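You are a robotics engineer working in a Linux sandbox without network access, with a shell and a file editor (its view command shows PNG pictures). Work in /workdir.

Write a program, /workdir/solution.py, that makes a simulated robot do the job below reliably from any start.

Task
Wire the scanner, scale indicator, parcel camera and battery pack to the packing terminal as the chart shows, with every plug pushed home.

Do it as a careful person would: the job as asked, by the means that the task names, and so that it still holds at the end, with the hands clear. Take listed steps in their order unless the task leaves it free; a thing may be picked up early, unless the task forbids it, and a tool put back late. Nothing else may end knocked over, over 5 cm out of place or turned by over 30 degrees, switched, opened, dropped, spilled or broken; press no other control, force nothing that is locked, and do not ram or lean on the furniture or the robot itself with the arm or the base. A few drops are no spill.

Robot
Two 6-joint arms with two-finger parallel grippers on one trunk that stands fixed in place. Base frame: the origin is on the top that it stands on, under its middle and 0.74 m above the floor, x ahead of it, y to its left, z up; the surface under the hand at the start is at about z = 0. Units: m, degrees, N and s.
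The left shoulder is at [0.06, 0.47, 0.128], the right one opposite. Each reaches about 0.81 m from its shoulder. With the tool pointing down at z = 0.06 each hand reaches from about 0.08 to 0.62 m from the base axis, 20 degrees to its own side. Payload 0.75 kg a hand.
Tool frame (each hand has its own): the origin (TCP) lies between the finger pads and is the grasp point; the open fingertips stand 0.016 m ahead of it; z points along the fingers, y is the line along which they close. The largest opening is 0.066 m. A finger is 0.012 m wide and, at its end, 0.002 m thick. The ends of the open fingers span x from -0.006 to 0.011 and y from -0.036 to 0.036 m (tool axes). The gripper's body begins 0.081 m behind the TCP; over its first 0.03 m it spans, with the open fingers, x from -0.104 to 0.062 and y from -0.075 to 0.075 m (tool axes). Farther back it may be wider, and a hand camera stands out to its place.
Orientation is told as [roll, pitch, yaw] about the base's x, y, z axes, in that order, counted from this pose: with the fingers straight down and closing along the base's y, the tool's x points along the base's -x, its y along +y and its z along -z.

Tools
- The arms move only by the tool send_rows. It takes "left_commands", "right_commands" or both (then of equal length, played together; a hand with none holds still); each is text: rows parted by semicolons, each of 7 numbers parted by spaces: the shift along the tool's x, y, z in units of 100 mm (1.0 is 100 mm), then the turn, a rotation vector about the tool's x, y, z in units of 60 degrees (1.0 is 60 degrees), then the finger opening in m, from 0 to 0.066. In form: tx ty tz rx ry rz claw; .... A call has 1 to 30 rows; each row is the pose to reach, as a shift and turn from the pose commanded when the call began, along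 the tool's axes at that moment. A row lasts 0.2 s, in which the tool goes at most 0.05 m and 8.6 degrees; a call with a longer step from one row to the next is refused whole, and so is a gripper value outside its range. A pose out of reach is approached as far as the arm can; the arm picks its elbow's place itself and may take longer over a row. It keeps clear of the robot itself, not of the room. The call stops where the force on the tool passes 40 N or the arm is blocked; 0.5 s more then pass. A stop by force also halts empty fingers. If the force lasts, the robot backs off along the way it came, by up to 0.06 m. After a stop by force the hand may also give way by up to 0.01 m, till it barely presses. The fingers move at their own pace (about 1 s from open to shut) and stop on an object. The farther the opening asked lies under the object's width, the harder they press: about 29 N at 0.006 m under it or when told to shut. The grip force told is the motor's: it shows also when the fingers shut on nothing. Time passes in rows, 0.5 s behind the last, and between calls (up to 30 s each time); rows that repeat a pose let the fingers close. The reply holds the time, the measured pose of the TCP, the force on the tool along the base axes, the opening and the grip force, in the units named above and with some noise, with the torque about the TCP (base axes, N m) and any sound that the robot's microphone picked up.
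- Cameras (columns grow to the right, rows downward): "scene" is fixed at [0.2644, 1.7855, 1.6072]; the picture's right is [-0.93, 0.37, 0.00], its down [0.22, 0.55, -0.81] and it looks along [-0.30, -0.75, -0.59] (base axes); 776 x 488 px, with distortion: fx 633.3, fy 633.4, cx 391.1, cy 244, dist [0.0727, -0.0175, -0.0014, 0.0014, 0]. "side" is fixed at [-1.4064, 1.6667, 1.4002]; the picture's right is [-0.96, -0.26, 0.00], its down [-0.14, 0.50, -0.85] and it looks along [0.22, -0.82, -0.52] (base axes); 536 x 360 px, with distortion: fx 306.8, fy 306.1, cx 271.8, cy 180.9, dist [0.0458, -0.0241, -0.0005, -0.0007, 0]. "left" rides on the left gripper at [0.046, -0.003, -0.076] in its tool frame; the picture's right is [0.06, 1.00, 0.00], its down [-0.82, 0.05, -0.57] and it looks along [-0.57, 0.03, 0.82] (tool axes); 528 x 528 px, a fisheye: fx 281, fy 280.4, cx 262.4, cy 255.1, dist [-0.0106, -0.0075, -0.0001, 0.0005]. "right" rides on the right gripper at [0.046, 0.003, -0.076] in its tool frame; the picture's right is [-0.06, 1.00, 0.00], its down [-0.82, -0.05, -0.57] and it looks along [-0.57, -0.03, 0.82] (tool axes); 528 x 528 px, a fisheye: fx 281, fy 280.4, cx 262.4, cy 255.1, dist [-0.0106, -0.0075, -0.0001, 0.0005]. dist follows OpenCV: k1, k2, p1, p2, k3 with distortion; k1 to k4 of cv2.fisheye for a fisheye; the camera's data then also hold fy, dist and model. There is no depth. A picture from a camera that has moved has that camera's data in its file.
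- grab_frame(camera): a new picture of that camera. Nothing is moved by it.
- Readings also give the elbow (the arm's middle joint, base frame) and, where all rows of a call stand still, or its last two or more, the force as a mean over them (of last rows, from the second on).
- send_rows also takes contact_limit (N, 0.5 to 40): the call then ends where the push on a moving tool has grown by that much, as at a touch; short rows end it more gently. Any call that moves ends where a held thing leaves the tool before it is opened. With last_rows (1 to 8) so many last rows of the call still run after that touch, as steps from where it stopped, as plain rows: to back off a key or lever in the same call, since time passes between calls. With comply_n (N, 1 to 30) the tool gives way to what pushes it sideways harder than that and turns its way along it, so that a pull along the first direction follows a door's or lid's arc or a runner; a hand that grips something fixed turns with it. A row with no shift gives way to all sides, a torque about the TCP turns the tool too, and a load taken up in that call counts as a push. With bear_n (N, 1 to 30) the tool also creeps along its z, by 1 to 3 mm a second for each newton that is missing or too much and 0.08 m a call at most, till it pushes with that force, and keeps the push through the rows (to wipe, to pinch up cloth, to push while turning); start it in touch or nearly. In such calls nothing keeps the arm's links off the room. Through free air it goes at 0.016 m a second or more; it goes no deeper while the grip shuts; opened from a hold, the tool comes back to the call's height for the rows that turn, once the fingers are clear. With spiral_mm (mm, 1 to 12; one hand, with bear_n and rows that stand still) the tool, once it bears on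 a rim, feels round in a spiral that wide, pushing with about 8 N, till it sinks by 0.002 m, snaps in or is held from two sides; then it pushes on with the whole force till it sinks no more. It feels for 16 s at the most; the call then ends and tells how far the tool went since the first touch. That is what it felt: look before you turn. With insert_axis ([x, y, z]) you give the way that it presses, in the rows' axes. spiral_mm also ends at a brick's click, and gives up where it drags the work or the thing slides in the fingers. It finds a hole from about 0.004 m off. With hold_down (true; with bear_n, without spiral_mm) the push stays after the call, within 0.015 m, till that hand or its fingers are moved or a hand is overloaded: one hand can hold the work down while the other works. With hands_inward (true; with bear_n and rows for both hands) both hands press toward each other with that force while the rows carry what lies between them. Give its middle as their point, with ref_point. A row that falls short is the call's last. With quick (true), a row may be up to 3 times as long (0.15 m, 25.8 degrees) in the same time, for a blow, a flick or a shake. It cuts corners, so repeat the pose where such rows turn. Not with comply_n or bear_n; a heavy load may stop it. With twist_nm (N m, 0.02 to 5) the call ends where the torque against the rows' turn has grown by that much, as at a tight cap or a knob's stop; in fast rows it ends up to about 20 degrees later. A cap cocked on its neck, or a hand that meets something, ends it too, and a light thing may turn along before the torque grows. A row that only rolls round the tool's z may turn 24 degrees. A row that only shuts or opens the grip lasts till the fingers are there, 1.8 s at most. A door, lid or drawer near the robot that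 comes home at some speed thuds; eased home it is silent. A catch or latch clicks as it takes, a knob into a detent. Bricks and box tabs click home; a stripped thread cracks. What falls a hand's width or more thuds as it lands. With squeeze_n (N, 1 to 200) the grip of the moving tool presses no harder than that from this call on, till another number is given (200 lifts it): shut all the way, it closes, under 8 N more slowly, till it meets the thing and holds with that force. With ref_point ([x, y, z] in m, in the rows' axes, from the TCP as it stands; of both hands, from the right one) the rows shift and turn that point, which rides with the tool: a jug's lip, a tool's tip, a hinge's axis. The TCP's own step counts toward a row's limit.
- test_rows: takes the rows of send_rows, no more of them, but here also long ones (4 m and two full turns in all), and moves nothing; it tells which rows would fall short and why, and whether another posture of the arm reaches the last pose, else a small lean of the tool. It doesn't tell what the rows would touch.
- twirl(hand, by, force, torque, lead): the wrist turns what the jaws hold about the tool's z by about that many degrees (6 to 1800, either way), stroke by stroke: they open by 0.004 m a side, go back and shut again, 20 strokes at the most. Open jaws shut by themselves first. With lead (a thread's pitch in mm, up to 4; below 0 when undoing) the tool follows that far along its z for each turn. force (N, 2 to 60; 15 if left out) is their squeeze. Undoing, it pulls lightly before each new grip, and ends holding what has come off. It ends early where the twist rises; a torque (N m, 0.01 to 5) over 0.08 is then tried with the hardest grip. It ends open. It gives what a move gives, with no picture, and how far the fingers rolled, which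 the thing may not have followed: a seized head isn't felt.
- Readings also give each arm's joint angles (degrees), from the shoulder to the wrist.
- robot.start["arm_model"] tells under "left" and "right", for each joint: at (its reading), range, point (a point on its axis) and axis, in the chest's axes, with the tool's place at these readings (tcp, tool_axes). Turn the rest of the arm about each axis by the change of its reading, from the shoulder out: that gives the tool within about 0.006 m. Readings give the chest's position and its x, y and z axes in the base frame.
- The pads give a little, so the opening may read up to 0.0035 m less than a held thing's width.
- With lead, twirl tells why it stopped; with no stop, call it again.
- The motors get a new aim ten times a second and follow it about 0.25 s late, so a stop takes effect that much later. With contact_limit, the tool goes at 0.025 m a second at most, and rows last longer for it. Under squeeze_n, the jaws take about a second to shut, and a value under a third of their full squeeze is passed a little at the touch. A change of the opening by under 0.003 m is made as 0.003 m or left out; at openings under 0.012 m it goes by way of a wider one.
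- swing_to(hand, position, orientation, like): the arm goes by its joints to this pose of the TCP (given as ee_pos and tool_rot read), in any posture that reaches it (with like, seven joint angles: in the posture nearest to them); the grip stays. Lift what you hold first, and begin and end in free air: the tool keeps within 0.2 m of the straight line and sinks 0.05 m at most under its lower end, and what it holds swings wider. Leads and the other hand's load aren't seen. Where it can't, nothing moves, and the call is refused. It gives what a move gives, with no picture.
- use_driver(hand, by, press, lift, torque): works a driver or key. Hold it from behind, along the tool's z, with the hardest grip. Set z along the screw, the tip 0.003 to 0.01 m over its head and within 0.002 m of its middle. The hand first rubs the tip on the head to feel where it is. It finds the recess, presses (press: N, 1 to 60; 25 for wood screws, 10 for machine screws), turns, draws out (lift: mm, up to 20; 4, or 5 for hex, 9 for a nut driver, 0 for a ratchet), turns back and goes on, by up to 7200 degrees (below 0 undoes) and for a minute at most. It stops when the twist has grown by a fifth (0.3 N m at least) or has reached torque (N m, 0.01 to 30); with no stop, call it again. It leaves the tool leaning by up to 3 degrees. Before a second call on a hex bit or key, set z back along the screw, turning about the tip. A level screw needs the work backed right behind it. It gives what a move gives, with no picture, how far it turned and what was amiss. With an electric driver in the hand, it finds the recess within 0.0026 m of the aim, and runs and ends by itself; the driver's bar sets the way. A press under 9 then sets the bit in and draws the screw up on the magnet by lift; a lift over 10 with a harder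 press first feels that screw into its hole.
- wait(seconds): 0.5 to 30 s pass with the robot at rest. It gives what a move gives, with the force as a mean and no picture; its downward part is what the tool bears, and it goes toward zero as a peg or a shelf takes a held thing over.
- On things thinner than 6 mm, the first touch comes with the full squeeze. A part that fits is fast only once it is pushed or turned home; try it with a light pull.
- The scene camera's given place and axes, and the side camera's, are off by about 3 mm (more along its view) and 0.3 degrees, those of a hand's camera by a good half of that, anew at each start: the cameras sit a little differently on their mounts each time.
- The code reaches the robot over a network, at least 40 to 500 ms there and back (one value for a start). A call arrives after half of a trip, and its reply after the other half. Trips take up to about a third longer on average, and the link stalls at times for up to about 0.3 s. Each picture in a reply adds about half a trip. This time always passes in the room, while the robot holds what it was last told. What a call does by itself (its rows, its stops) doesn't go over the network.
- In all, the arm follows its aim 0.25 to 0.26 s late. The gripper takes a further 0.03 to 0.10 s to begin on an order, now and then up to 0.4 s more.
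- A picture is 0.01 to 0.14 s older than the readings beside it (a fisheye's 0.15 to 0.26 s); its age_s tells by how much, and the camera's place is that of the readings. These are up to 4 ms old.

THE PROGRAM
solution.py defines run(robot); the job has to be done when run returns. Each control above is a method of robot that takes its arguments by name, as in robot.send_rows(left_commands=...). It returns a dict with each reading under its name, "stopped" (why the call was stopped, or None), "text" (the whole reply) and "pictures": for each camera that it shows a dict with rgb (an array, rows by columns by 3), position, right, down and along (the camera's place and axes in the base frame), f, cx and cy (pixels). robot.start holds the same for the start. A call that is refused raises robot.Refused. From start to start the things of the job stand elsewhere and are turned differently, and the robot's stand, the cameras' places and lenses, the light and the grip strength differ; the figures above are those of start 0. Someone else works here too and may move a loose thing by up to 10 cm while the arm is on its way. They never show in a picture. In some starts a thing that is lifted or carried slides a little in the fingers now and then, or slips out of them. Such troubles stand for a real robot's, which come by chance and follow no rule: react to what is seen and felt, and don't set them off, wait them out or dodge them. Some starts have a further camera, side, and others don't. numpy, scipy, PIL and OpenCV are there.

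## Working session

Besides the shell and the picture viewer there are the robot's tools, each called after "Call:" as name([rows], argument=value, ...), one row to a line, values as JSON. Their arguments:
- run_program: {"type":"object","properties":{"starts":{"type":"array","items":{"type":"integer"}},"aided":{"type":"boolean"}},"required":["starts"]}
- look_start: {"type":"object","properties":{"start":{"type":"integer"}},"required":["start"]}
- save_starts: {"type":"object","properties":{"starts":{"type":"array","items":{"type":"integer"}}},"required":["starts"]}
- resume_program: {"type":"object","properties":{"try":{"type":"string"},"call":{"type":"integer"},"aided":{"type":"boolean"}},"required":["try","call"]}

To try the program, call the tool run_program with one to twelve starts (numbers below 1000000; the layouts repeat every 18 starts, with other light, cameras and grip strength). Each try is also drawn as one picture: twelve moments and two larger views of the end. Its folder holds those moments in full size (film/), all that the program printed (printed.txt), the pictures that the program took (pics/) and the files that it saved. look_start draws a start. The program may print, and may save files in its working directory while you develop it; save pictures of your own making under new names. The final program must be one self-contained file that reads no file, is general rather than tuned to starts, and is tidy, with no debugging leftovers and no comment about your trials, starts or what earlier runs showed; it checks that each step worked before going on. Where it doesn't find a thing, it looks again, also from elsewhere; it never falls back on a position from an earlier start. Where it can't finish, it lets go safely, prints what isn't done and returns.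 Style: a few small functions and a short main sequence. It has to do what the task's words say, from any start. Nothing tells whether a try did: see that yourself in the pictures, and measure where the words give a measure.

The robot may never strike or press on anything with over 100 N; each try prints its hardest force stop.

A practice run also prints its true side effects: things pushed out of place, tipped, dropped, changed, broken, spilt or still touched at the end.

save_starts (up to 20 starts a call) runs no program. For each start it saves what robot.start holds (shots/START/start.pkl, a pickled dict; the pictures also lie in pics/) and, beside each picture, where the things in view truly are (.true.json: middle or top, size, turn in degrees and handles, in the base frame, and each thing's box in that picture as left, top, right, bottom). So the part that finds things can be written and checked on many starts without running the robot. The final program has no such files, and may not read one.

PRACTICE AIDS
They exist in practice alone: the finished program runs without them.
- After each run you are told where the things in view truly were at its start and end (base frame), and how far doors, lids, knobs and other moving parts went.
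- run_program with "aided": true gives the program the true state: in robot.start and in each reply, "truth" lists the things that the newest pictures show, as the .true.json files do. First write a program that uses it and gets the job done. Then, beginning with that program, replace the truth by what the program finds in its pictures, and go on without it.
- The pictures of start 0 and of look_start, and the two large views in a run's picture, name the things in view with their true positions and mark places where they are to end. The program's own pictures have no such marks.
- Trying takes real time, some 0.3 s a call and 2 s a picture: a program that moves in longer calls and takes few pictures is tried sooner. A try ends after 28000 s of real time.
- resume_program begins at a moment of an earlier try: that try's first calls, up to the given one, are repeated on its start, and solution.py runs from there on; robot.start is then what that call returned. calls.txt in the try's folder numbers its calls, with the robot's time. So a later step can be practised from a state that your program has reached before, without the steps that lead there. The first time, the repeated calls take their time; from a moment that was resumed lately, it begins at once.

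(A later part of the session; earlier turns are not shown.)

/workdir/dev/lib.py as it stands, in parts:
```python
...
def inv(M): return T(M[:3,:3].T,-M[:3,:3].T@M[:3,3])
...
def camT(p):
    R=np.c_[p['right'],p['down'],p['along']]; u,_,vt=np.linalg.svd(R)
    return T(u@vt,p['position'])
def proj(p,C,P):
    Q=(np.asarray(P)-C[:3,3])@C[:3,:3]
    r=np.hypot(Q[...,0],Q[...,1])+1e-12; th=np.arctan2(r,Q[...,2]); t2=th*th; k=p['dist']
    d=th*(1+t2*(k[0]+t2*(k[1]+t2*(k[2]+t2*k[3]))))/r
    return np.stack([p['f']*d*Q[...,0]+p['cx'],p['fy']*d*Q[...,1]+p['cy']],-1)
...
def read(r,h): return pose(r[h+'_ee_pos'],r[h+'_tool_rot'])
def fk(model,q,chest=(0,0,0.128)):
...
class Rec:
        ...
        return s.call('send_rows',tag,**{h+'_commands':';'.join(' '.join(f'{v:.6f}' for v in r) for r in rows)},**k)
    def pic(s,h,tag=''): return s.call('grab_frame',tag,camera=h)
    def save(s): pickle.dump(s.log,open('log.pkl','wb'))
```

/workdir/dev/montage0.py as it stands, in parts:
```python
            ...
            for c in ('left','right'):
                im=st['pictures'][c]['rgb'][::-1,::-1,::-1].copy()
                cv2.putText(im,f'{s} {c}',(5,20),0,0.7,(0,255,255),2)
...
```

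```bash
cd /workdir; cat >> dev/lib.py <<'E'
J6=[0,1,3,4,5,6]
def jac(model,q):
    M=fk(model,q); J=np.zeros((6,6))
    for i,j in enumerate(J6):
        q2=np.array(q,float); q2[j]+=1e-3; M2=fk(model,q2)
        J[:,i]=np.r_[M2[:3,3]-M[:3,3],Rot.from_matrix(M2[:3,:3]@M[:3,:3].T).as_rotvec()]/1e-3
    return J
def ik(model,goal,q):
    q=np.array(q,float)
    for _ in range(20):
        M=fk(model,q); e=np.r_[goal[:3,3]-M[:3,3],Rot.from_matrix(goal[:3,:3]@M[:3,:3].T).as_rotvec()]
        if np.abs(e).max()<1e-7: break
        q[J6]+=np.clip(np.linalg.solve(jac(model,q),e),-10,10)
    return q
E
cat > dev/a2.py <<'E'
import sys; sys.path.insert(0,'dev')
from lib import *
np.set_printoptions(precision=2,suppress=True,linewidth=200)
L=pickle.load(open('runs/003_start0/log.pkl','rb'))
AM=L[0][2]['arm_model']
prev={}
for i,(n,k,r) in enumerate(L[:71]):
    if n in('send_rows','swing_to'):
        h=k.get('hand') or ('left' if 'left_commands' in k else 'right')
        c=k['cmd'][h]; m=read(r,h); q=np.array(r[h+'_joint angles'])
        qm=ik(AM[h],m,q); qc=ik(AM[h],c,q)
        print(i,h[0],qm[J6].round(0),'ikerr',(qm-q)[J6],'dir',np.sign(qc-prev.get(h,qc))[J6].astype(int),'lag',(qm-qc)[J6]); prev[h]=qc
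h='right'
c=read(L[80][2],h); p0=L[80][1]['cmd'][h]
q0=ik(AM[h],c,L[80][2][h+'_joint angles'])
for i,(n,k,r) in enumerate(L):
    if i>80 and n=='send_rows':
        cc=c@inv(p0)@k['cmd'][h]; m=read(r,h); q=np.array(r[h+'_joint angles'])
        qm=ik(AM[h],m,q); qc=ik(AM[h],cc,q)
        print(i,'cmd',(qc-q0)[J6],'meas',(qm-q0)[J6],'lag',(qm-qc)[J6])
E
python3 dev/a2.py
```

```text
1 r [ 31. -14. 102.   0.  93.  30.] ikerr [-0.01 -0.07  0.07 -0.04 -0.01 -0.06] dir [0 0 0 0 0 0] lag [ 0.35  1.11 -0.13  0.04  0.28  0.15]
2 l [ 35. -14. 133. -26.  40.  52.] ikerr [ 0.04 -0.01  0.    0.01 -0.02  0.02] dir [0 0 0 0 0 0] lag [ 0.35  1.05  0.02  0.16  0.4  -0.04]
3 l [ 34.  -1. 141. -81.  22. 108.] ikerr [ 0.02 -0.06  0.    0.08 -0.03 -0.02] dir [-1  1  1 -1 -1  1] lag [ 0.04 -0.04  0.22  0.59 -0.13 -0.45]
5 l [ 42. -11. 144. -59.  33. 102.] ikerr [ 0.06 -0.01  0.05 -0.    0.05 -0.03] dir [ 1 -1  1  1  1 -1] lag [-0.33  0.72  0.19  0.36 -0.14 -0.32]
7 l [ 42.   4. 135. -74.  28. 106.] ikerr [ 0.05  0.02  0.05 -0.   -0.03  0.06] dir [-1  1 -1 -1 -1  1] lag [ 0.15  0.21  0.55  1.12  0.25 -1.15]
9 l [ 43.   2. 117. -27.  59.  79.] ikerr [ 0.07 -0.03 -0.04  0.01  0.01  0.03] dir [ 1 -1 -1  1  1 -1] lag [ 0.11  0.92  0.92  0.2  -0.24  0.13]
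11 l [ 48.   9. 128. -69.  32. 105.] ikerr [-0.08 -0.02 -0.02  0.08 -0.12 -0.16] dir [ 1  1  1 -1 -1  1] lag [-0.2   0.21  0.14  0.58  0.13 -0.54]
13 l [ 56.   9. 123. -52.  51. 104.] ikerr [-0.02 -0.03 -0.04 -0.01 -0.05 -0.07] dir [ 1  1 -1  1  1 -1] lag [-0.2   0.04  0.92  0.32 -0.27 -0.3 ]
15 l [ 53.  14. 121. -64.  37. 103.] ikerr [-0.02  0.01 -0.04  0.07  0.01 -0.11] dir [-1  1 -1 -1 -1 -1] lag [ 0.25  0.14  0.74  0.3   0.03 -0.34]
17 l [ 61.  -3. 120. -33.  52.  75.] ikerr [ 0.03 -0.08 -0.02  0.06  0.05 -0.  ] dir [ 1 -1 -1  1  1 -1] lag [-0.26  1.14  0.59  0.36  0.32 -0.28]
19 l [ 57.  19. 113. -59.  40. 100.] ikerr [0.03 0.03 0.01 0.04 0.03 0.02] dir [-1  1 -1 -1 -1  1] lag [-0.17  0.34  0.85  0.44 -0.28 -0.78]
21 l [ 62.  13. 110. -24.  56.  82.] ikerr [ 0.08  0.01  0.04 -0.08 -0.04  0.12] dir [ 1 -1 -1  1  1 -1] lag [-0.56  1.48  1.14 -0.24 -0.63  0.21]
23 l [ 61.  25. 103. -55.  45.  98.] ikerr [ 0.02  0.01  0.02 -0.06  0.08  0.08] dir [-1  1 -1 -1 -1  1] lag [ 0.18  0.24  1.15  0.45  0.01 -0.13]
25 l [ 62.  22.  83. -21.  79.  76.] ikerr [ 0.02  0.06 -0.12 -0.07  0.1   0.08] dir [ 1 -1 -1  1  1 -1] lag [-0.01  1.83  0.93 -0.21 -0.07  0.71]
27 l [ 63.  31.  91. -51.  50.  95.] ikerr [-0.01  0.01 -0.07  0.11  0.05 -0.01] dir [ 1  1  1 -1 -1  1] lag [-0.01  0.75 -0.5   0.7   0.62 -0.38]
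29 l [ 60.  25.  88. -16.  57.  67.] ikerr [ 0.01  0.03  0.01 -0.09 -0.08  0.11] dir [-1 -1 -1  1  1 -1] lag [ 0.39  1.97  0.91 -0.21 -0.11  0.6 ]
31 l [ 66.  38.  80. -48.  55.  91.] ikerr [ 0.02  0.04 -0.01 -0.06 -0.01  0.07] dir [ 1  1 -1 -1 -1  1] lag [-0.1   0.33  1.36  0.35 -0.32  0.07]
33 l [ 65.  37.  64. -14.  81.  61.] ikerr [-0.06 -0.09  0.08  0.03 -0.09 -0.  ] dir [-1 -1 -1  1  1 -1] lag [ 0.38  0.97  1.15 -0.1  -0.02  0.48]
35 l [ 67.  46.  64. -44.  61.  86.] ikerr [-0.06 -0.08  0.1  -0.06 -0.08 -0.03] dir [ 1  1  1 -1 -1  1] lag [-0.24  0.48  1.3   0.59 -0.35 -0.28]
37 l [ 69.  42.  63. -30.  68.  74.] ikerr [-0.01  0.01 -0.01 -0.    0.09  0.05] dir [ 1 -1 -1  1  1 -1] lag [ 0.08  2.4   0.56 -0.02  0.25  0.33]
39 l [ 71.  40.  44. -28.  89.  70.] ikerr [-0.03  0.07 -0.13  0.05  0.11  0.03] dir [ 1 -1 -1  1  1 -1] lag [0.06 1.86 0.26 0.07 0.12 0.34]
40 l [ 31. -14. 102.  -0.  93.  31.] ikerr [-0.   -0.05  0.04 -0.    0.03  0.04] dir [-1 -1  1  1  1 -1] lag [ 0.34  1.23 -0.15 -0.23  0.1   0.32]
41 r [ 51.  -1. 118. -31.  48.  70.] ikerr [-0.06 -0.01 -0.02 -0.03  0.02  0.  ] dir [ 1  1  1 -1 -1  1] lag [-0.36  0.24 -0.08  0.51  0.42 -0.16]
42 r [ 51.  11. 125. -66.  34. 104.] ikerr [-0.03  0.08 -0.02  0.03 -0.04  0.01] dir [-1  1  1 -1 -1  1] lag [ 0.12  0.11 -0.05  0.81 -0.1  -0.7 ]
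44 r [ 47.   1. 130. -47.  23.  69.] ikerr [ 0.01  0.07 -0.03  0.07 -0.04  0.01] dir [-1 -1  1  1 -1 -1] lag [ 0.46  1.46 -0.13 -0.61  0.37  0.96]
46 r [ 55.  16. 118. -62.  38. 102.] ikerr [-0.04  0.05 -0.03  0.06 -0.   -0.12] dir [ 1  1 -1 -1  1  1] lag [-0.15  0.35  0.97  0.21 -0.03 -0.25]
48 r [ 58.  10. 119. -52.  42. 101.] ikerr [-0.03  0.03 -0.02  0.02  0.03  0.07] dir [ 1 -1  1  1  1 -1] lag [-0.2   1.54  0.17 -0.33 -0.28  0.41]
50 r [ 58.  22. 108. -57.  42. 100.] ikerr [ 0.06  0.02 -0.08  0.04  0.07  0.01] dir [ 1  1 -1 -1  1 -1] lag [-0.37  0.66  0.71  0.25 -0.12  0.24]
52 r [ 68.  15. 106. -38.  62. 108.] ikerr [-0.05  0.01  0.04 -0.03 -0.03  0.1 ] dir [ 1 -1 -1  1  1  1] lag [-0.2   1.54  1.32 -0.16 -0.68  0.05]
54 r [ 62.  28.  98. -53.  47.  97.] ikerr [ 0.02  0.02  0.02  0.07  0.07 -0.06] dir [-1  1 -1 -1 -1 -1] lag [-0.08  0.67  0.71  0.47  0.   -0.25]
56 r [ 64.  28.  86. -25.  70.  85.] ikerr [-0.03 -0.02 -0.03 -0.05 -0.04  0.05] dir [ 1 -1 -1  1  1 -1] lag [-0.16  1.09  1.14 -0.03 -0.43  0.36]
58 r [ 64.  34.  86. -50.  52.  93.] ikerr [-0.02 -0.1   0.16 -0.06 -0.08  0.03] dir [-1  1  1 -1 -1  1] lag [ 0.03  0.68  0.28  0.37  0.26 -0.31]
60 r [ 66.  32.  82. -32.  62.  97.] ikerr [ 0.03 -0.02  0.03 -0.07 -0.08 -0.07] dir [ 1 -1 -1  1  1  1] lag [-0.24  2.08  0.79  0.12 -0.09 -0.39]
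62 r [ 66.  42.  73. -46.  58.  89.] ikerr [ 0.03 -0.02  0.03 -0.04 -0.07  0.09] dir [ 1  1 -1 -1 -1 -1] lag [-0.28  0.61  1.03  0.52  0.2   0.05]
64 r [ 63.  41.  48. -11.  88.  62.] ikerr [ 0.   -0.05  0.07  0.06 -0.   -0.08] dir [-1 -1 -1  1  1 -1] lag [ 0.2   0.56  0.64 -0.07  0.15  0.  ]
66 r [ 68.  51.  54. -43.  65.  83.] ikerr [-0.    0.04 -0.05  0.06  0.04 -0.1 ] dir [ 1  1  1 -1 -1  1] lag [-0.35  0.49 -0.11  0.81  0.19 -0.83]
68 r [65. 45. 49. -7. 77. 67.] ikerr [ 0.01 -0.03  0.07 -0.03  0.01  0.03] dir [-1 -1 -1  1  1 -1] lag [ 0.13  2.35  0.77  0.04  0.13 -0.02]
70 r [ 70.  71.  16. -39.  80.  72.] ikerr [-0.05 -0.48  0.93 -0.01 -0.34  0.31] dir [ 1  1 -1 -1  1  1] lag [-0.27  0.22  1.29  0.44 -0.11  0.43]
82 cmd [ 0.17  0.21 -0.41  0.24  0.23 -0.16] meas [-0.02 -0.01 -0.04  0.5  -0.02 -1.22] lag [-0.19 -0.22  0.38  0.27 -0.25 -1.06]
84 cmd [ 0.34  0.42 -0.83  0.47  0.45 -0.31] meas [-0.04 -0.05 -0.23  1.26  0.23 -1.4 ] lag [-0.38 -0.48  0.6   0.79 -0.22 -1.09]
86 cmd [ 0.51  0.64 -1.25  0.7   0.68 -0.47] meas [ 0.06 -0.07 -0.37  1.59  0.46 -1.43] lag [-0.45 -0.71  0.88  0.89 -0.21 -0.96]
88 cmd [ 0.67  0.85 -1.67  0.94  0.9  -0.62] meas [ 0.28  0.03 -0.89  1.86  0.79 -1.51] lag [-0.39 -0.82  0.78  0.92 -0.12 -0.88]
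90 cmd [ 0.84  1.07 -2.1   1.17  1.13 -0.78] meas [ 0.47  0.21 -1.34  2.15  1.07 -1.72] lag [-0.36 -0.85  0.75  0.98 -0.06 -0.94]
92 cmd [ 1.    1.29 -2.52  1.39  1.36 -0.94] meas [ 0.61  0.57 -1.87  2.32  1.15 -1.84] lag [-0.39 -0.71  0.65  0.93 -0.21 -0.9 ]
94 cmd [ 0.84  1.07 -2.1   1.17  1.13 -0.78] meas [ 0.62  0.6  -1.92  2.35  1.18 -1.86] lag [-0.22 -0.47  0.18  1.18  0.04 -1.07]
96 cmd [ 0.67  0.85 -1.67  0.94  0.9  -0.62] meas [ 0.62  0.66 -1.97  2.16  1.02 -1.78] lag [-0.05 -0.19 -0.3   1.23  0.11 -1.16]
98 cmd [ 0.51  0.64 -1.25  0.7   0.68 -0.47] meas [ 0.61  0.62 -1.48  1.88  0.66 -1.81] lag [ 0.11 -0.02 -0.23  1.18 -0.02 -1.35]
100 cmd [ 0.34  0.42 -0.83  0.47  0.45 -0.31] meas [ 0.61  0.54 -1.19  1.51  0.42 -1.82] lag [ 0.27  0.12 -0.36  1.04 -0.03 -1.51]
102 cmd [ 0.17  0.21 -0.41  0.24  0.23 -0.16] meas [ 0.63  0.45 -1.    1.22  0.25 -1.69] lag [ 0.46  0.24 -0.58  0.99  0.02 -1.53]
104 cmd [-0. -0.  0.  0. -0. -0.] meas [ 0.62  0.37 -0.79  0.88  0.03 -1.28] lag [ 0.62  0.37 -0.79  0.88  0.03 -1.28]
106 cmd [-0.17 -0.21  0.41 -0.24 -0.22  0.16] meas [ 0.52  0.01 -0.15  0.55 -0.36 -1.03] lag [ 0.69  0.22 -0.57  0.79 -0.13 -1.19]
108 cmd [-0.34 -0.42  0.82 -0.48 -0.45  0.31] meas [ 0.4  -0.24  0.3   0.31 -0.61 -0.91] lag [ 0.75  0.18 -0.52  0.79 -0.16 -1.23]
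110 cmd [-0.52 -0.63  1.23 -0.72 -0.67  0.47] meas [ 0.38 -0.29  0.4   0.24 -0.69 -0.78] lag [ 0.89  0.34 -0.83  0.96 -0.02 -1.25]
112 cmd [-0.69 -0.83  1.63 -0.96 -0.89  0.63] meas [ 0.28 -0.62  0.95 -0.03 -0.95 -0.61] lag [ 0.97  0.22 -0.69  0.94 -0.05 -1.24]
114 cmd [-0.52 -0.63  1.23 -0.72 -0.67  0.47] meas [ 0.26 -0.64  0.99 -0.05 -0.97 -0.59] lag [ 0.78 -0.01 -0.23  0.67 -0.3  -1.06]
116 cmd [-0.34 -0.42  0.82 -0.48 -0.45  0.31] meas [ 0.19 -0.69  1.01  0.17 -0.87 -0.69] lag [ 0.53 -0.27  0.19  0.65 -0.43 -1.  ]
118 cmd [-0.17 -0.21  0.41 -0.24 -0.22  0.16] meas [ 0.23 -0.63  0.86  0.45 -0.52 -0.69] lag [ 0.4  -0.42  0.45  0.69 -0.29 -0.85]
120 cmd [ 0. -0.  0.  0. -0. -0.] meas [ 0.18 -0.65  0.74  0.78 -0.16 -0.66] lag [ 0.18 -0.65  0.74  0.78 -0.16 -0.66]
122 cmd [ 0.   -0.26 -0.01  0.33  0.16 -0.39] meas [ 0.2  -0.65  0.69  1.21  0.17 -1.01] lag [ 0.2  -0.39  0.71  0.89  0.01 -0.62]
124 cmd [ 0.01 -0.52 -0.03  0.65  0.33 -0.78] meas [ 0.2  -0.64  0.65  1.46  0.32 -1.3 ] lag [ 0.19 -0.12  0.68  0.8  -0.01 -0.52]
126 cmd [ 0.01 -0.78 -0.05  0.98  0.5  -1.17] meas [ 0.19 -0.67  0.66  1.67  0.52 -1.48] lag [ 0.17  0.11  0.71  0.69  0.03 -0.31]
128 cmd [ 0.02 -1.04 -0.07  1.3   0.67 -1.56] meas [ 0.17 -0.7   0.63  1.92  0.58 -1.8 ] lag [ 0.15  0.34  0.71  0.62 -0.09 -0.24]
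130 cmd [ 0.02 -1.29 -0.1   1.62  0.84 -1.95] meas [ 0.15 -0.72  0.59  2.18  0.65 -2.13] lag [ 0.13  0.58  0.68  0.56 -0.19 -0.18]
132 cmd [ 0.03 -1.55 -0.13  1.93  1.01 -2.33] meas [ 0.13 -0.76  0.51  2.67  0.87 -2.75] lag [ 0.1   0.79  0.64  0.74 -0.14 -0.42]
134 cmd [ 0.02 -1.29 -0.1   1.62  0.84 -1.95] meas [ 0.16 -0.75  0.46  2.55  0.92 -2.66] lag [ 0.13  0.54  0.56  0.94  0.08 -0.72]
136 cmd [ 0.02 -1.04 -0.07  1.3   0.67 -1.56] meas [ 0.16 -0.79  0.47  2.24  0.85 -2.42] lag [ 0.14  0.25  0.54  0.94  0.18 -0.86]
138 cmd [ 0.01 -0.78 -0.05  0.98  0.5  -1.17] meas [ 0.18 -0.76  0.35  2.15  0.88 -2.3 ] lag [ 0.17  0.02  0.4   1.18  0.38 -1.13]
140 cmd [ 0.01 -0.52 -0.03  0.65  0.33 -0.78] meas [ 0.13 -0.79  0.41  1.74  0.46 -1.86] lag [ 0.12 -0.27  0.44  1.09  0.13 -1.07]
142 cmd [ 0.   -0.26 -0.01  0.33  0.16 -0.39] meas [ 0.12 -0.76  0.36  1.39  0.33 -1.51] lag [ 0.11 -0.5   0.37  1.06  0.17 -1.12]
144 cmd [ 0. -0.  0.  0.  0.  0.] meas [ 0.17 -0.66  0.3   0.95  0.24 -0.87] lag [ 0.17 -0.66  0.3   0.95  0.24 -0.87]
146 cmd [-0.    0.26  0.01 -0.33 -0.16  0.39] meas [ 0.12 -0.51  0.31  0.74 -0.09 -0.66] lag [ 0.13 -0.77  0.3   1.07  0.07 -1.06]
148 cmd [-0.01  0.53  0.02 -0.66 -0.32  0.79] meas [ 0.13 -0.28  0.33  0.46 -0.13 -0.31] lag [ 0.14 -0.81  0.31  1.12  0.19 -1.1 ]
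150 cmd [-0.01  0.79  0.03 -0.99 -0.48  1.19] meas [ 0.11 -0.22  0.27  0.08 -0.14  0.21] lag [ 0.13 -1.01  0.24  1.07  0.34 -0.98]
152 cmd [-0.02  1.06  0.03 -1.33 -0.64  1.59] meas [ 0.13 -0.18  0.25 -0.12 -0.13  0.39] lag [ 0.15 -1.24  0.21  1.2   0.51 -1.2 ]
154 cmd [-0.01  0.79  0.03 -0.99 -0.48  1.19] meas [ 0.13 -0.17  0.25 -0.14 -0.14  0.41] lag [ 0.15 -0.96  0.22  0.85  0.34 -0.78]
156 cmd [-0.01  0.53  0.02 -0.66 -0.32  0.79] meas [ 0.13 -0.17  0.24 -0.12 -0.16  0.23] lag [ 0.14 -0.69  0.22  0.54  0.16 -0.56]
158 cmd [-0.    0.26  0.01 -0.33 -0.16  0.39] meas [ 0.11 -0.16  0.19  0.15 -0.14 -0.25] lag [ 0.11 -0.42  0.18  0.48  0.02 -0.65]
160 cmd [-0. -0.  0.  0. -0. -0.] meas [ 0.13 -0.15  0.17  0.17 -0.09 -0.34] lag [ 0.13 -0.15  0.17  0.17 -0.09 -0.34]
162 cmd [-0.21  0.17 -0.34  0.21 -0.03 -0.41] meas [ 0.06 -0.17  0.08  0.67 -0.11 -0.99] lag [ 0.27 -0.33  0.42  0.46 -0.08 -0.57]
164 cmd [-0.42  0.33 -0.68  0.42 -0.06 -0.83] meas [ 0.02 -0.14 -0.09  1.17  0.03 -1.26] lag [ 0.44 -0.48  0.59  0.75  0.09 -0.43]
166 cmd [-0.62  0.5  -1.02  0.64 -0.09 -1.25] meas [-0.24 -0.14 -0.39  1.51  0.07 -1.72] lag [ 0.39 -0.64  0.63  0.88  0.16 -0.47]
168 cmd [-0.83  0.67 -1.36  0.86 -0.11 -1.67] meas [-0.49 -0.04 -0.59  1.47 -0.02 -1.94] lag [ 0.34 -0.71  0.77  0.62  0.09 -0.27]
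170 cmd [-1.03  0.84 -1.71  1.08 -0.14 -2.09] meas [-0.64  0.05 -0.92  1.77  0.04 -2.4 ] lag [ 0.39 -0.79  0.79  0.69  0.17 -0.31]
172 cmd [-1.24  1.02 -2.06  1.3  -0.16 -2.51] meas [-0.91  0.35 -1.46  2.08 -0.05 -3.06] lag [ 0.33 -0.67  0.6   0.78  0.11 -0.55]
174 cmd [-1.03  0.84 -1.71  1.08 -0.14 -2.09] meas [-0.94  0.39 -1.56  2.15 -0.03 -3.17] lag [ 0.09 -0.45  0.15  1.07  0.11 -1.08]
176 cmd [-0.83  0.67 -1.36  0.86 -0.11 -1.67] meas [-0.94  0.42 -1.56  1.9  -0.06 -2.72] lag [-0.11 -0.25 -0.19  1.04  0.05 -1.05]
178 cmd [-0.62  0.5  -1.02  0.64 -0.09 -1.25] meas [-0.95  0.38 -1.16  1.47 -0.16 -2.05] lag [-0.32 -0.13 -0.14  0.83 -0.07 -0.81]
180 cmd [-0.42  0.33 -0.68  0.42 -0.06 -0.83] meas [-0.76  0.42 -1.05  1.46  0.03 -1.75] lag [-0.35  0.09 -0.38  1.04  0.09 -0.92]
182 cmd [-0.21  0.17 -0.34  0.21 -0.03 -0.41] meas [-0.61  0.38 -0.75  0.67 -0.1  -1.35] lag [-0.41  0.21 -0.42  0.46 -0.06 -0.94]
184 cmd [ 0. -0.  0.  0. -0. -0.] meas [-0.59  0.31 -0.63  0.61 -0.11 -1.25] lag [-0.59  0.31 -0.63  0.61 -0.11 -1.25]
186 cmd [ 0.21 -0.16  0.33 -0.21  0.03  0.41] meas [-0.51  0.25 -0.49  0.51 -0.05 -1.  ] lag [-0.72  0.41 -0.82  0.71 -0.08 -1.41]
188 cmd [ 0.42 -0.33  0.67 -0.41  0.07  0.82] meas [-0.33  0.04 -0.16  0.35  0.05 -0.6 ] lag [-0.75  0.37 -0.83  0.76 -0.01 -1.42]
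190 cmd [ 0.63 -0.49  1.   -0.61  0.11  1.23] meas [-0.14 -0.1   0.09  0.23  0.21 -0.3 ] lag [-0.78  0.39 -0.91  0.84  0.1  -1.53]
192 cmd [ 0.85 -0.65  1.33 -0.81  0.15  1.64] meas [ 0.06 -0.32  0.47  0.03  0.24  0.09] lag [-0.79  0.33 -0.85  0.84  0.09 -1.55]
194 cmd [ 0.63 -0.49  1.   -0.61  0.11  1.23] meas [ 0.07 -0.35  0.52  0.01  0.24  0.14] lag [-0.56  0.14 -0.48  0.62  0.13 -1.1 ]
196 cmd [ 0.42 -0.33  0.67 -0.41  0.07  0.82] meas [ 0.09 -0.36  0.53  0.    0.24  0.15] lag [-0.34 -0.03 -0.13  0.41  0.17 -0.67]
198 cmd [ 0.21 -0.16  0.33 -0.21  0.03  0.41] meas [ 0.05 -0.39  0.63  0.13  0.13 -0.26] lag [-0.16 -0.22  0.29  0.34  0.09 -0.67]
200 cmd [ 0. -0.  0. -0. -0.  0.] meas [ 0.03 -0.37  0.52  0.41  0.22 -0.46] lag [ 0.03 -0.37  0.52  0.41  0.22 -0.46]
```

```bash
cd /workdir; cat > dev/a3.py <<'E'
import sys; sys.path.insert(0,'dev')
from lib import *
L=pickle.load(open('runs/003_start0/log.pkl','rb'))
out=[]
ys=np.arange(0.36,-0.28,-0.0004); zs=np.arange(0.075,-0.01,-0.0004)
P=np.stack([np.full((len(zs),len(ys)),0.46),*np.meshgrid(ys,zs)],-1)
for i,(n,k,r) in enumerate(L[:72]):
    if n=='grab_frame' and k['tag']=='near':
        p=r['pictures'][k['camera']]; uv=proj(p,camT(p),P).astype(np.float32)
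        im=cv2.remap(p['rgb'],uv[...,0],uv[...,1],cv2.INTER_CUBIC)
        im=(255*(im/255.)**.7).astype(np.uint8)
        cv2.putText(im,str(i),(5,20),0,0.6,(255,255,0),2)
        out.append(im)
cv2.imwrite('view/a.png',np.vstack(out[::2])[...,::-1])
E
python3 dev/a3.py
```

```text
(no output)
```

View /workdir/view/a.png

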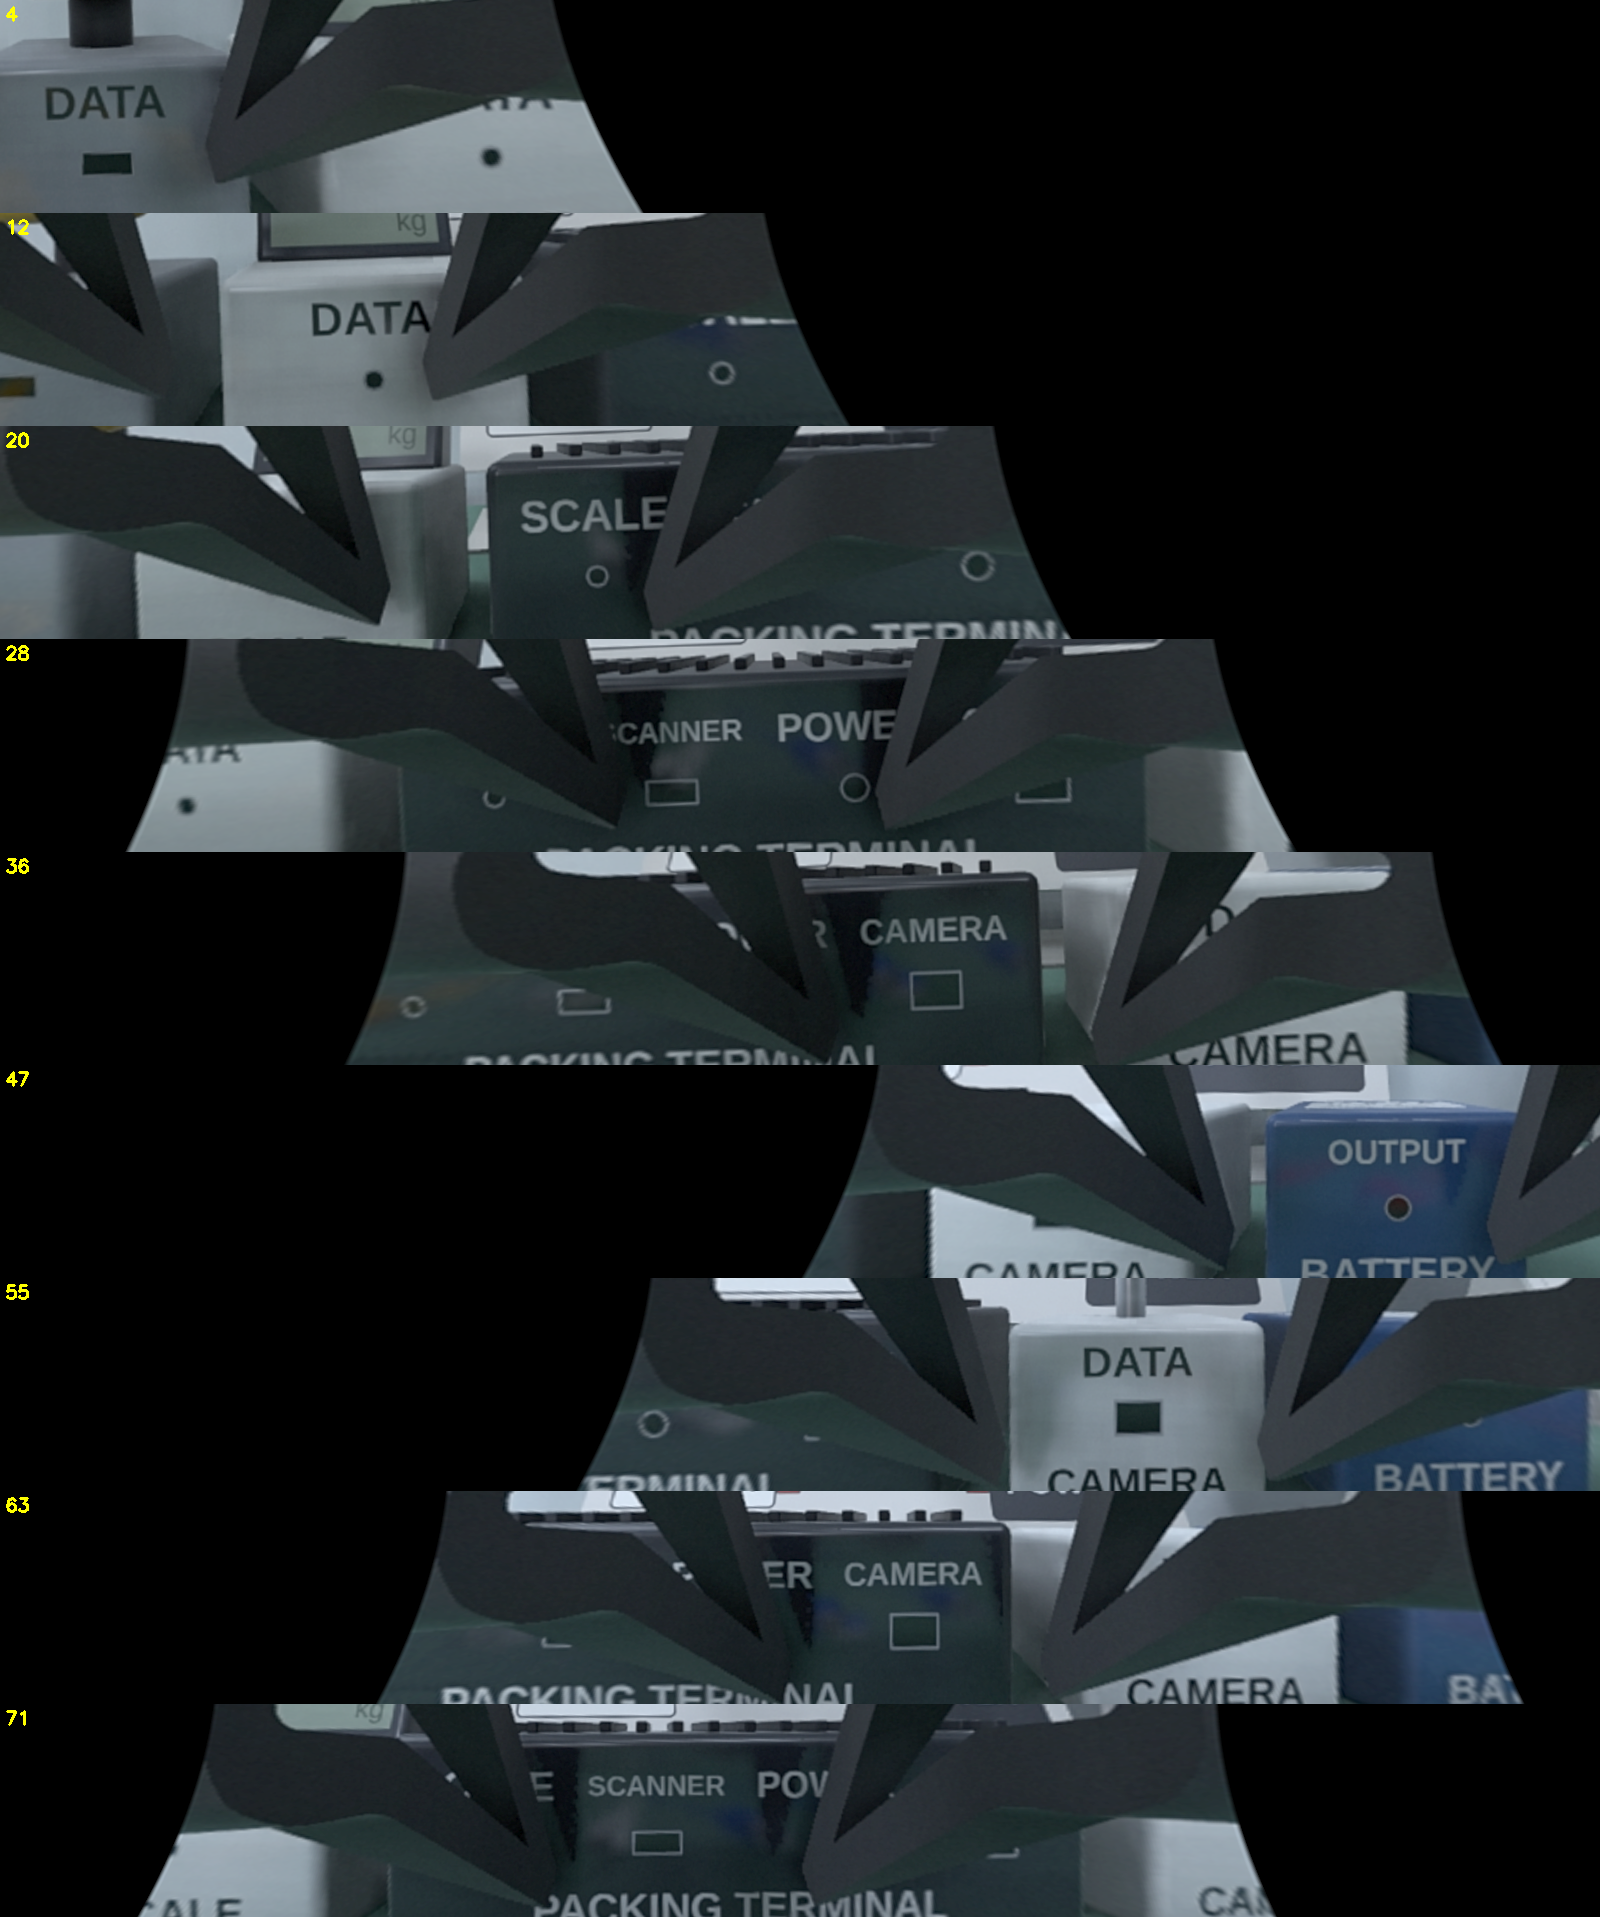

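```bash
cd /workdir; python3 -c "
import PIL, PIL.features as F; print(PIL.__version__, F.check('freetype2'))
from PIL import ImageFont; print(ImageFont.load_default(20).getname())
import importlib.util as u
print([m for m in ('matplotlib','mujoco','numba','skimage','torch') if u.find_spec(m)])"; ls /usr/share/fonts 2>/dev/null; which gcc g++; python3 --version
```

```text
12.3.0 True
('Aileron', 'Regular')
['mujoco']
Python 3.13.15which: no gcc in (/usr/local/sbin:/usr/local/bin:/usr/sbin:/usr/bin:/sbin:/bin)
which: no g++ in (/usr/local/sbin:/usr/local/bin:/usr/sbin:/usr/bin:/sbin:/bin)
```

```bash
cd /workdir; cat > dev/a3.py <<'E'
import sys; sys.path.insert(0,'dev')
from lib import *
L=pickle.load(open('runs/002_start0/log.pkl','rb'))
out=[]
ys=np.arange(0.36,-0.28,-0.0004); zs=np.arange(0.07,-0.02,-0.0004)
P=np.stack([np.full((len(zs),len(ys)),0.428),*np.meshgrid(ys,zs)],-1)
for i,(n,r) in enumerate(L):
    if n=='pic':
        p=list(r['pictures'].values())[0]; uv=proj(p,camT(p),P).astype(np.float32)
        im=cv2.remap(p['rgb'],uv[...,0],uv[...,1],cv2.INTER_CUBIC)
        im=(255*(im/255.)**.7).astype(np.uint8)
        cv2.putText(im,str(i),(5,20),0,0.6,(255,255,0),2)
        out.append(im)
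cv2.imwrite('view/a.png',np.vstack([out[i] for i in (0,1,2,3,7,6,5)])[...,::-1])
E
python3 dev/a3.py
```

```text
(no output)
```

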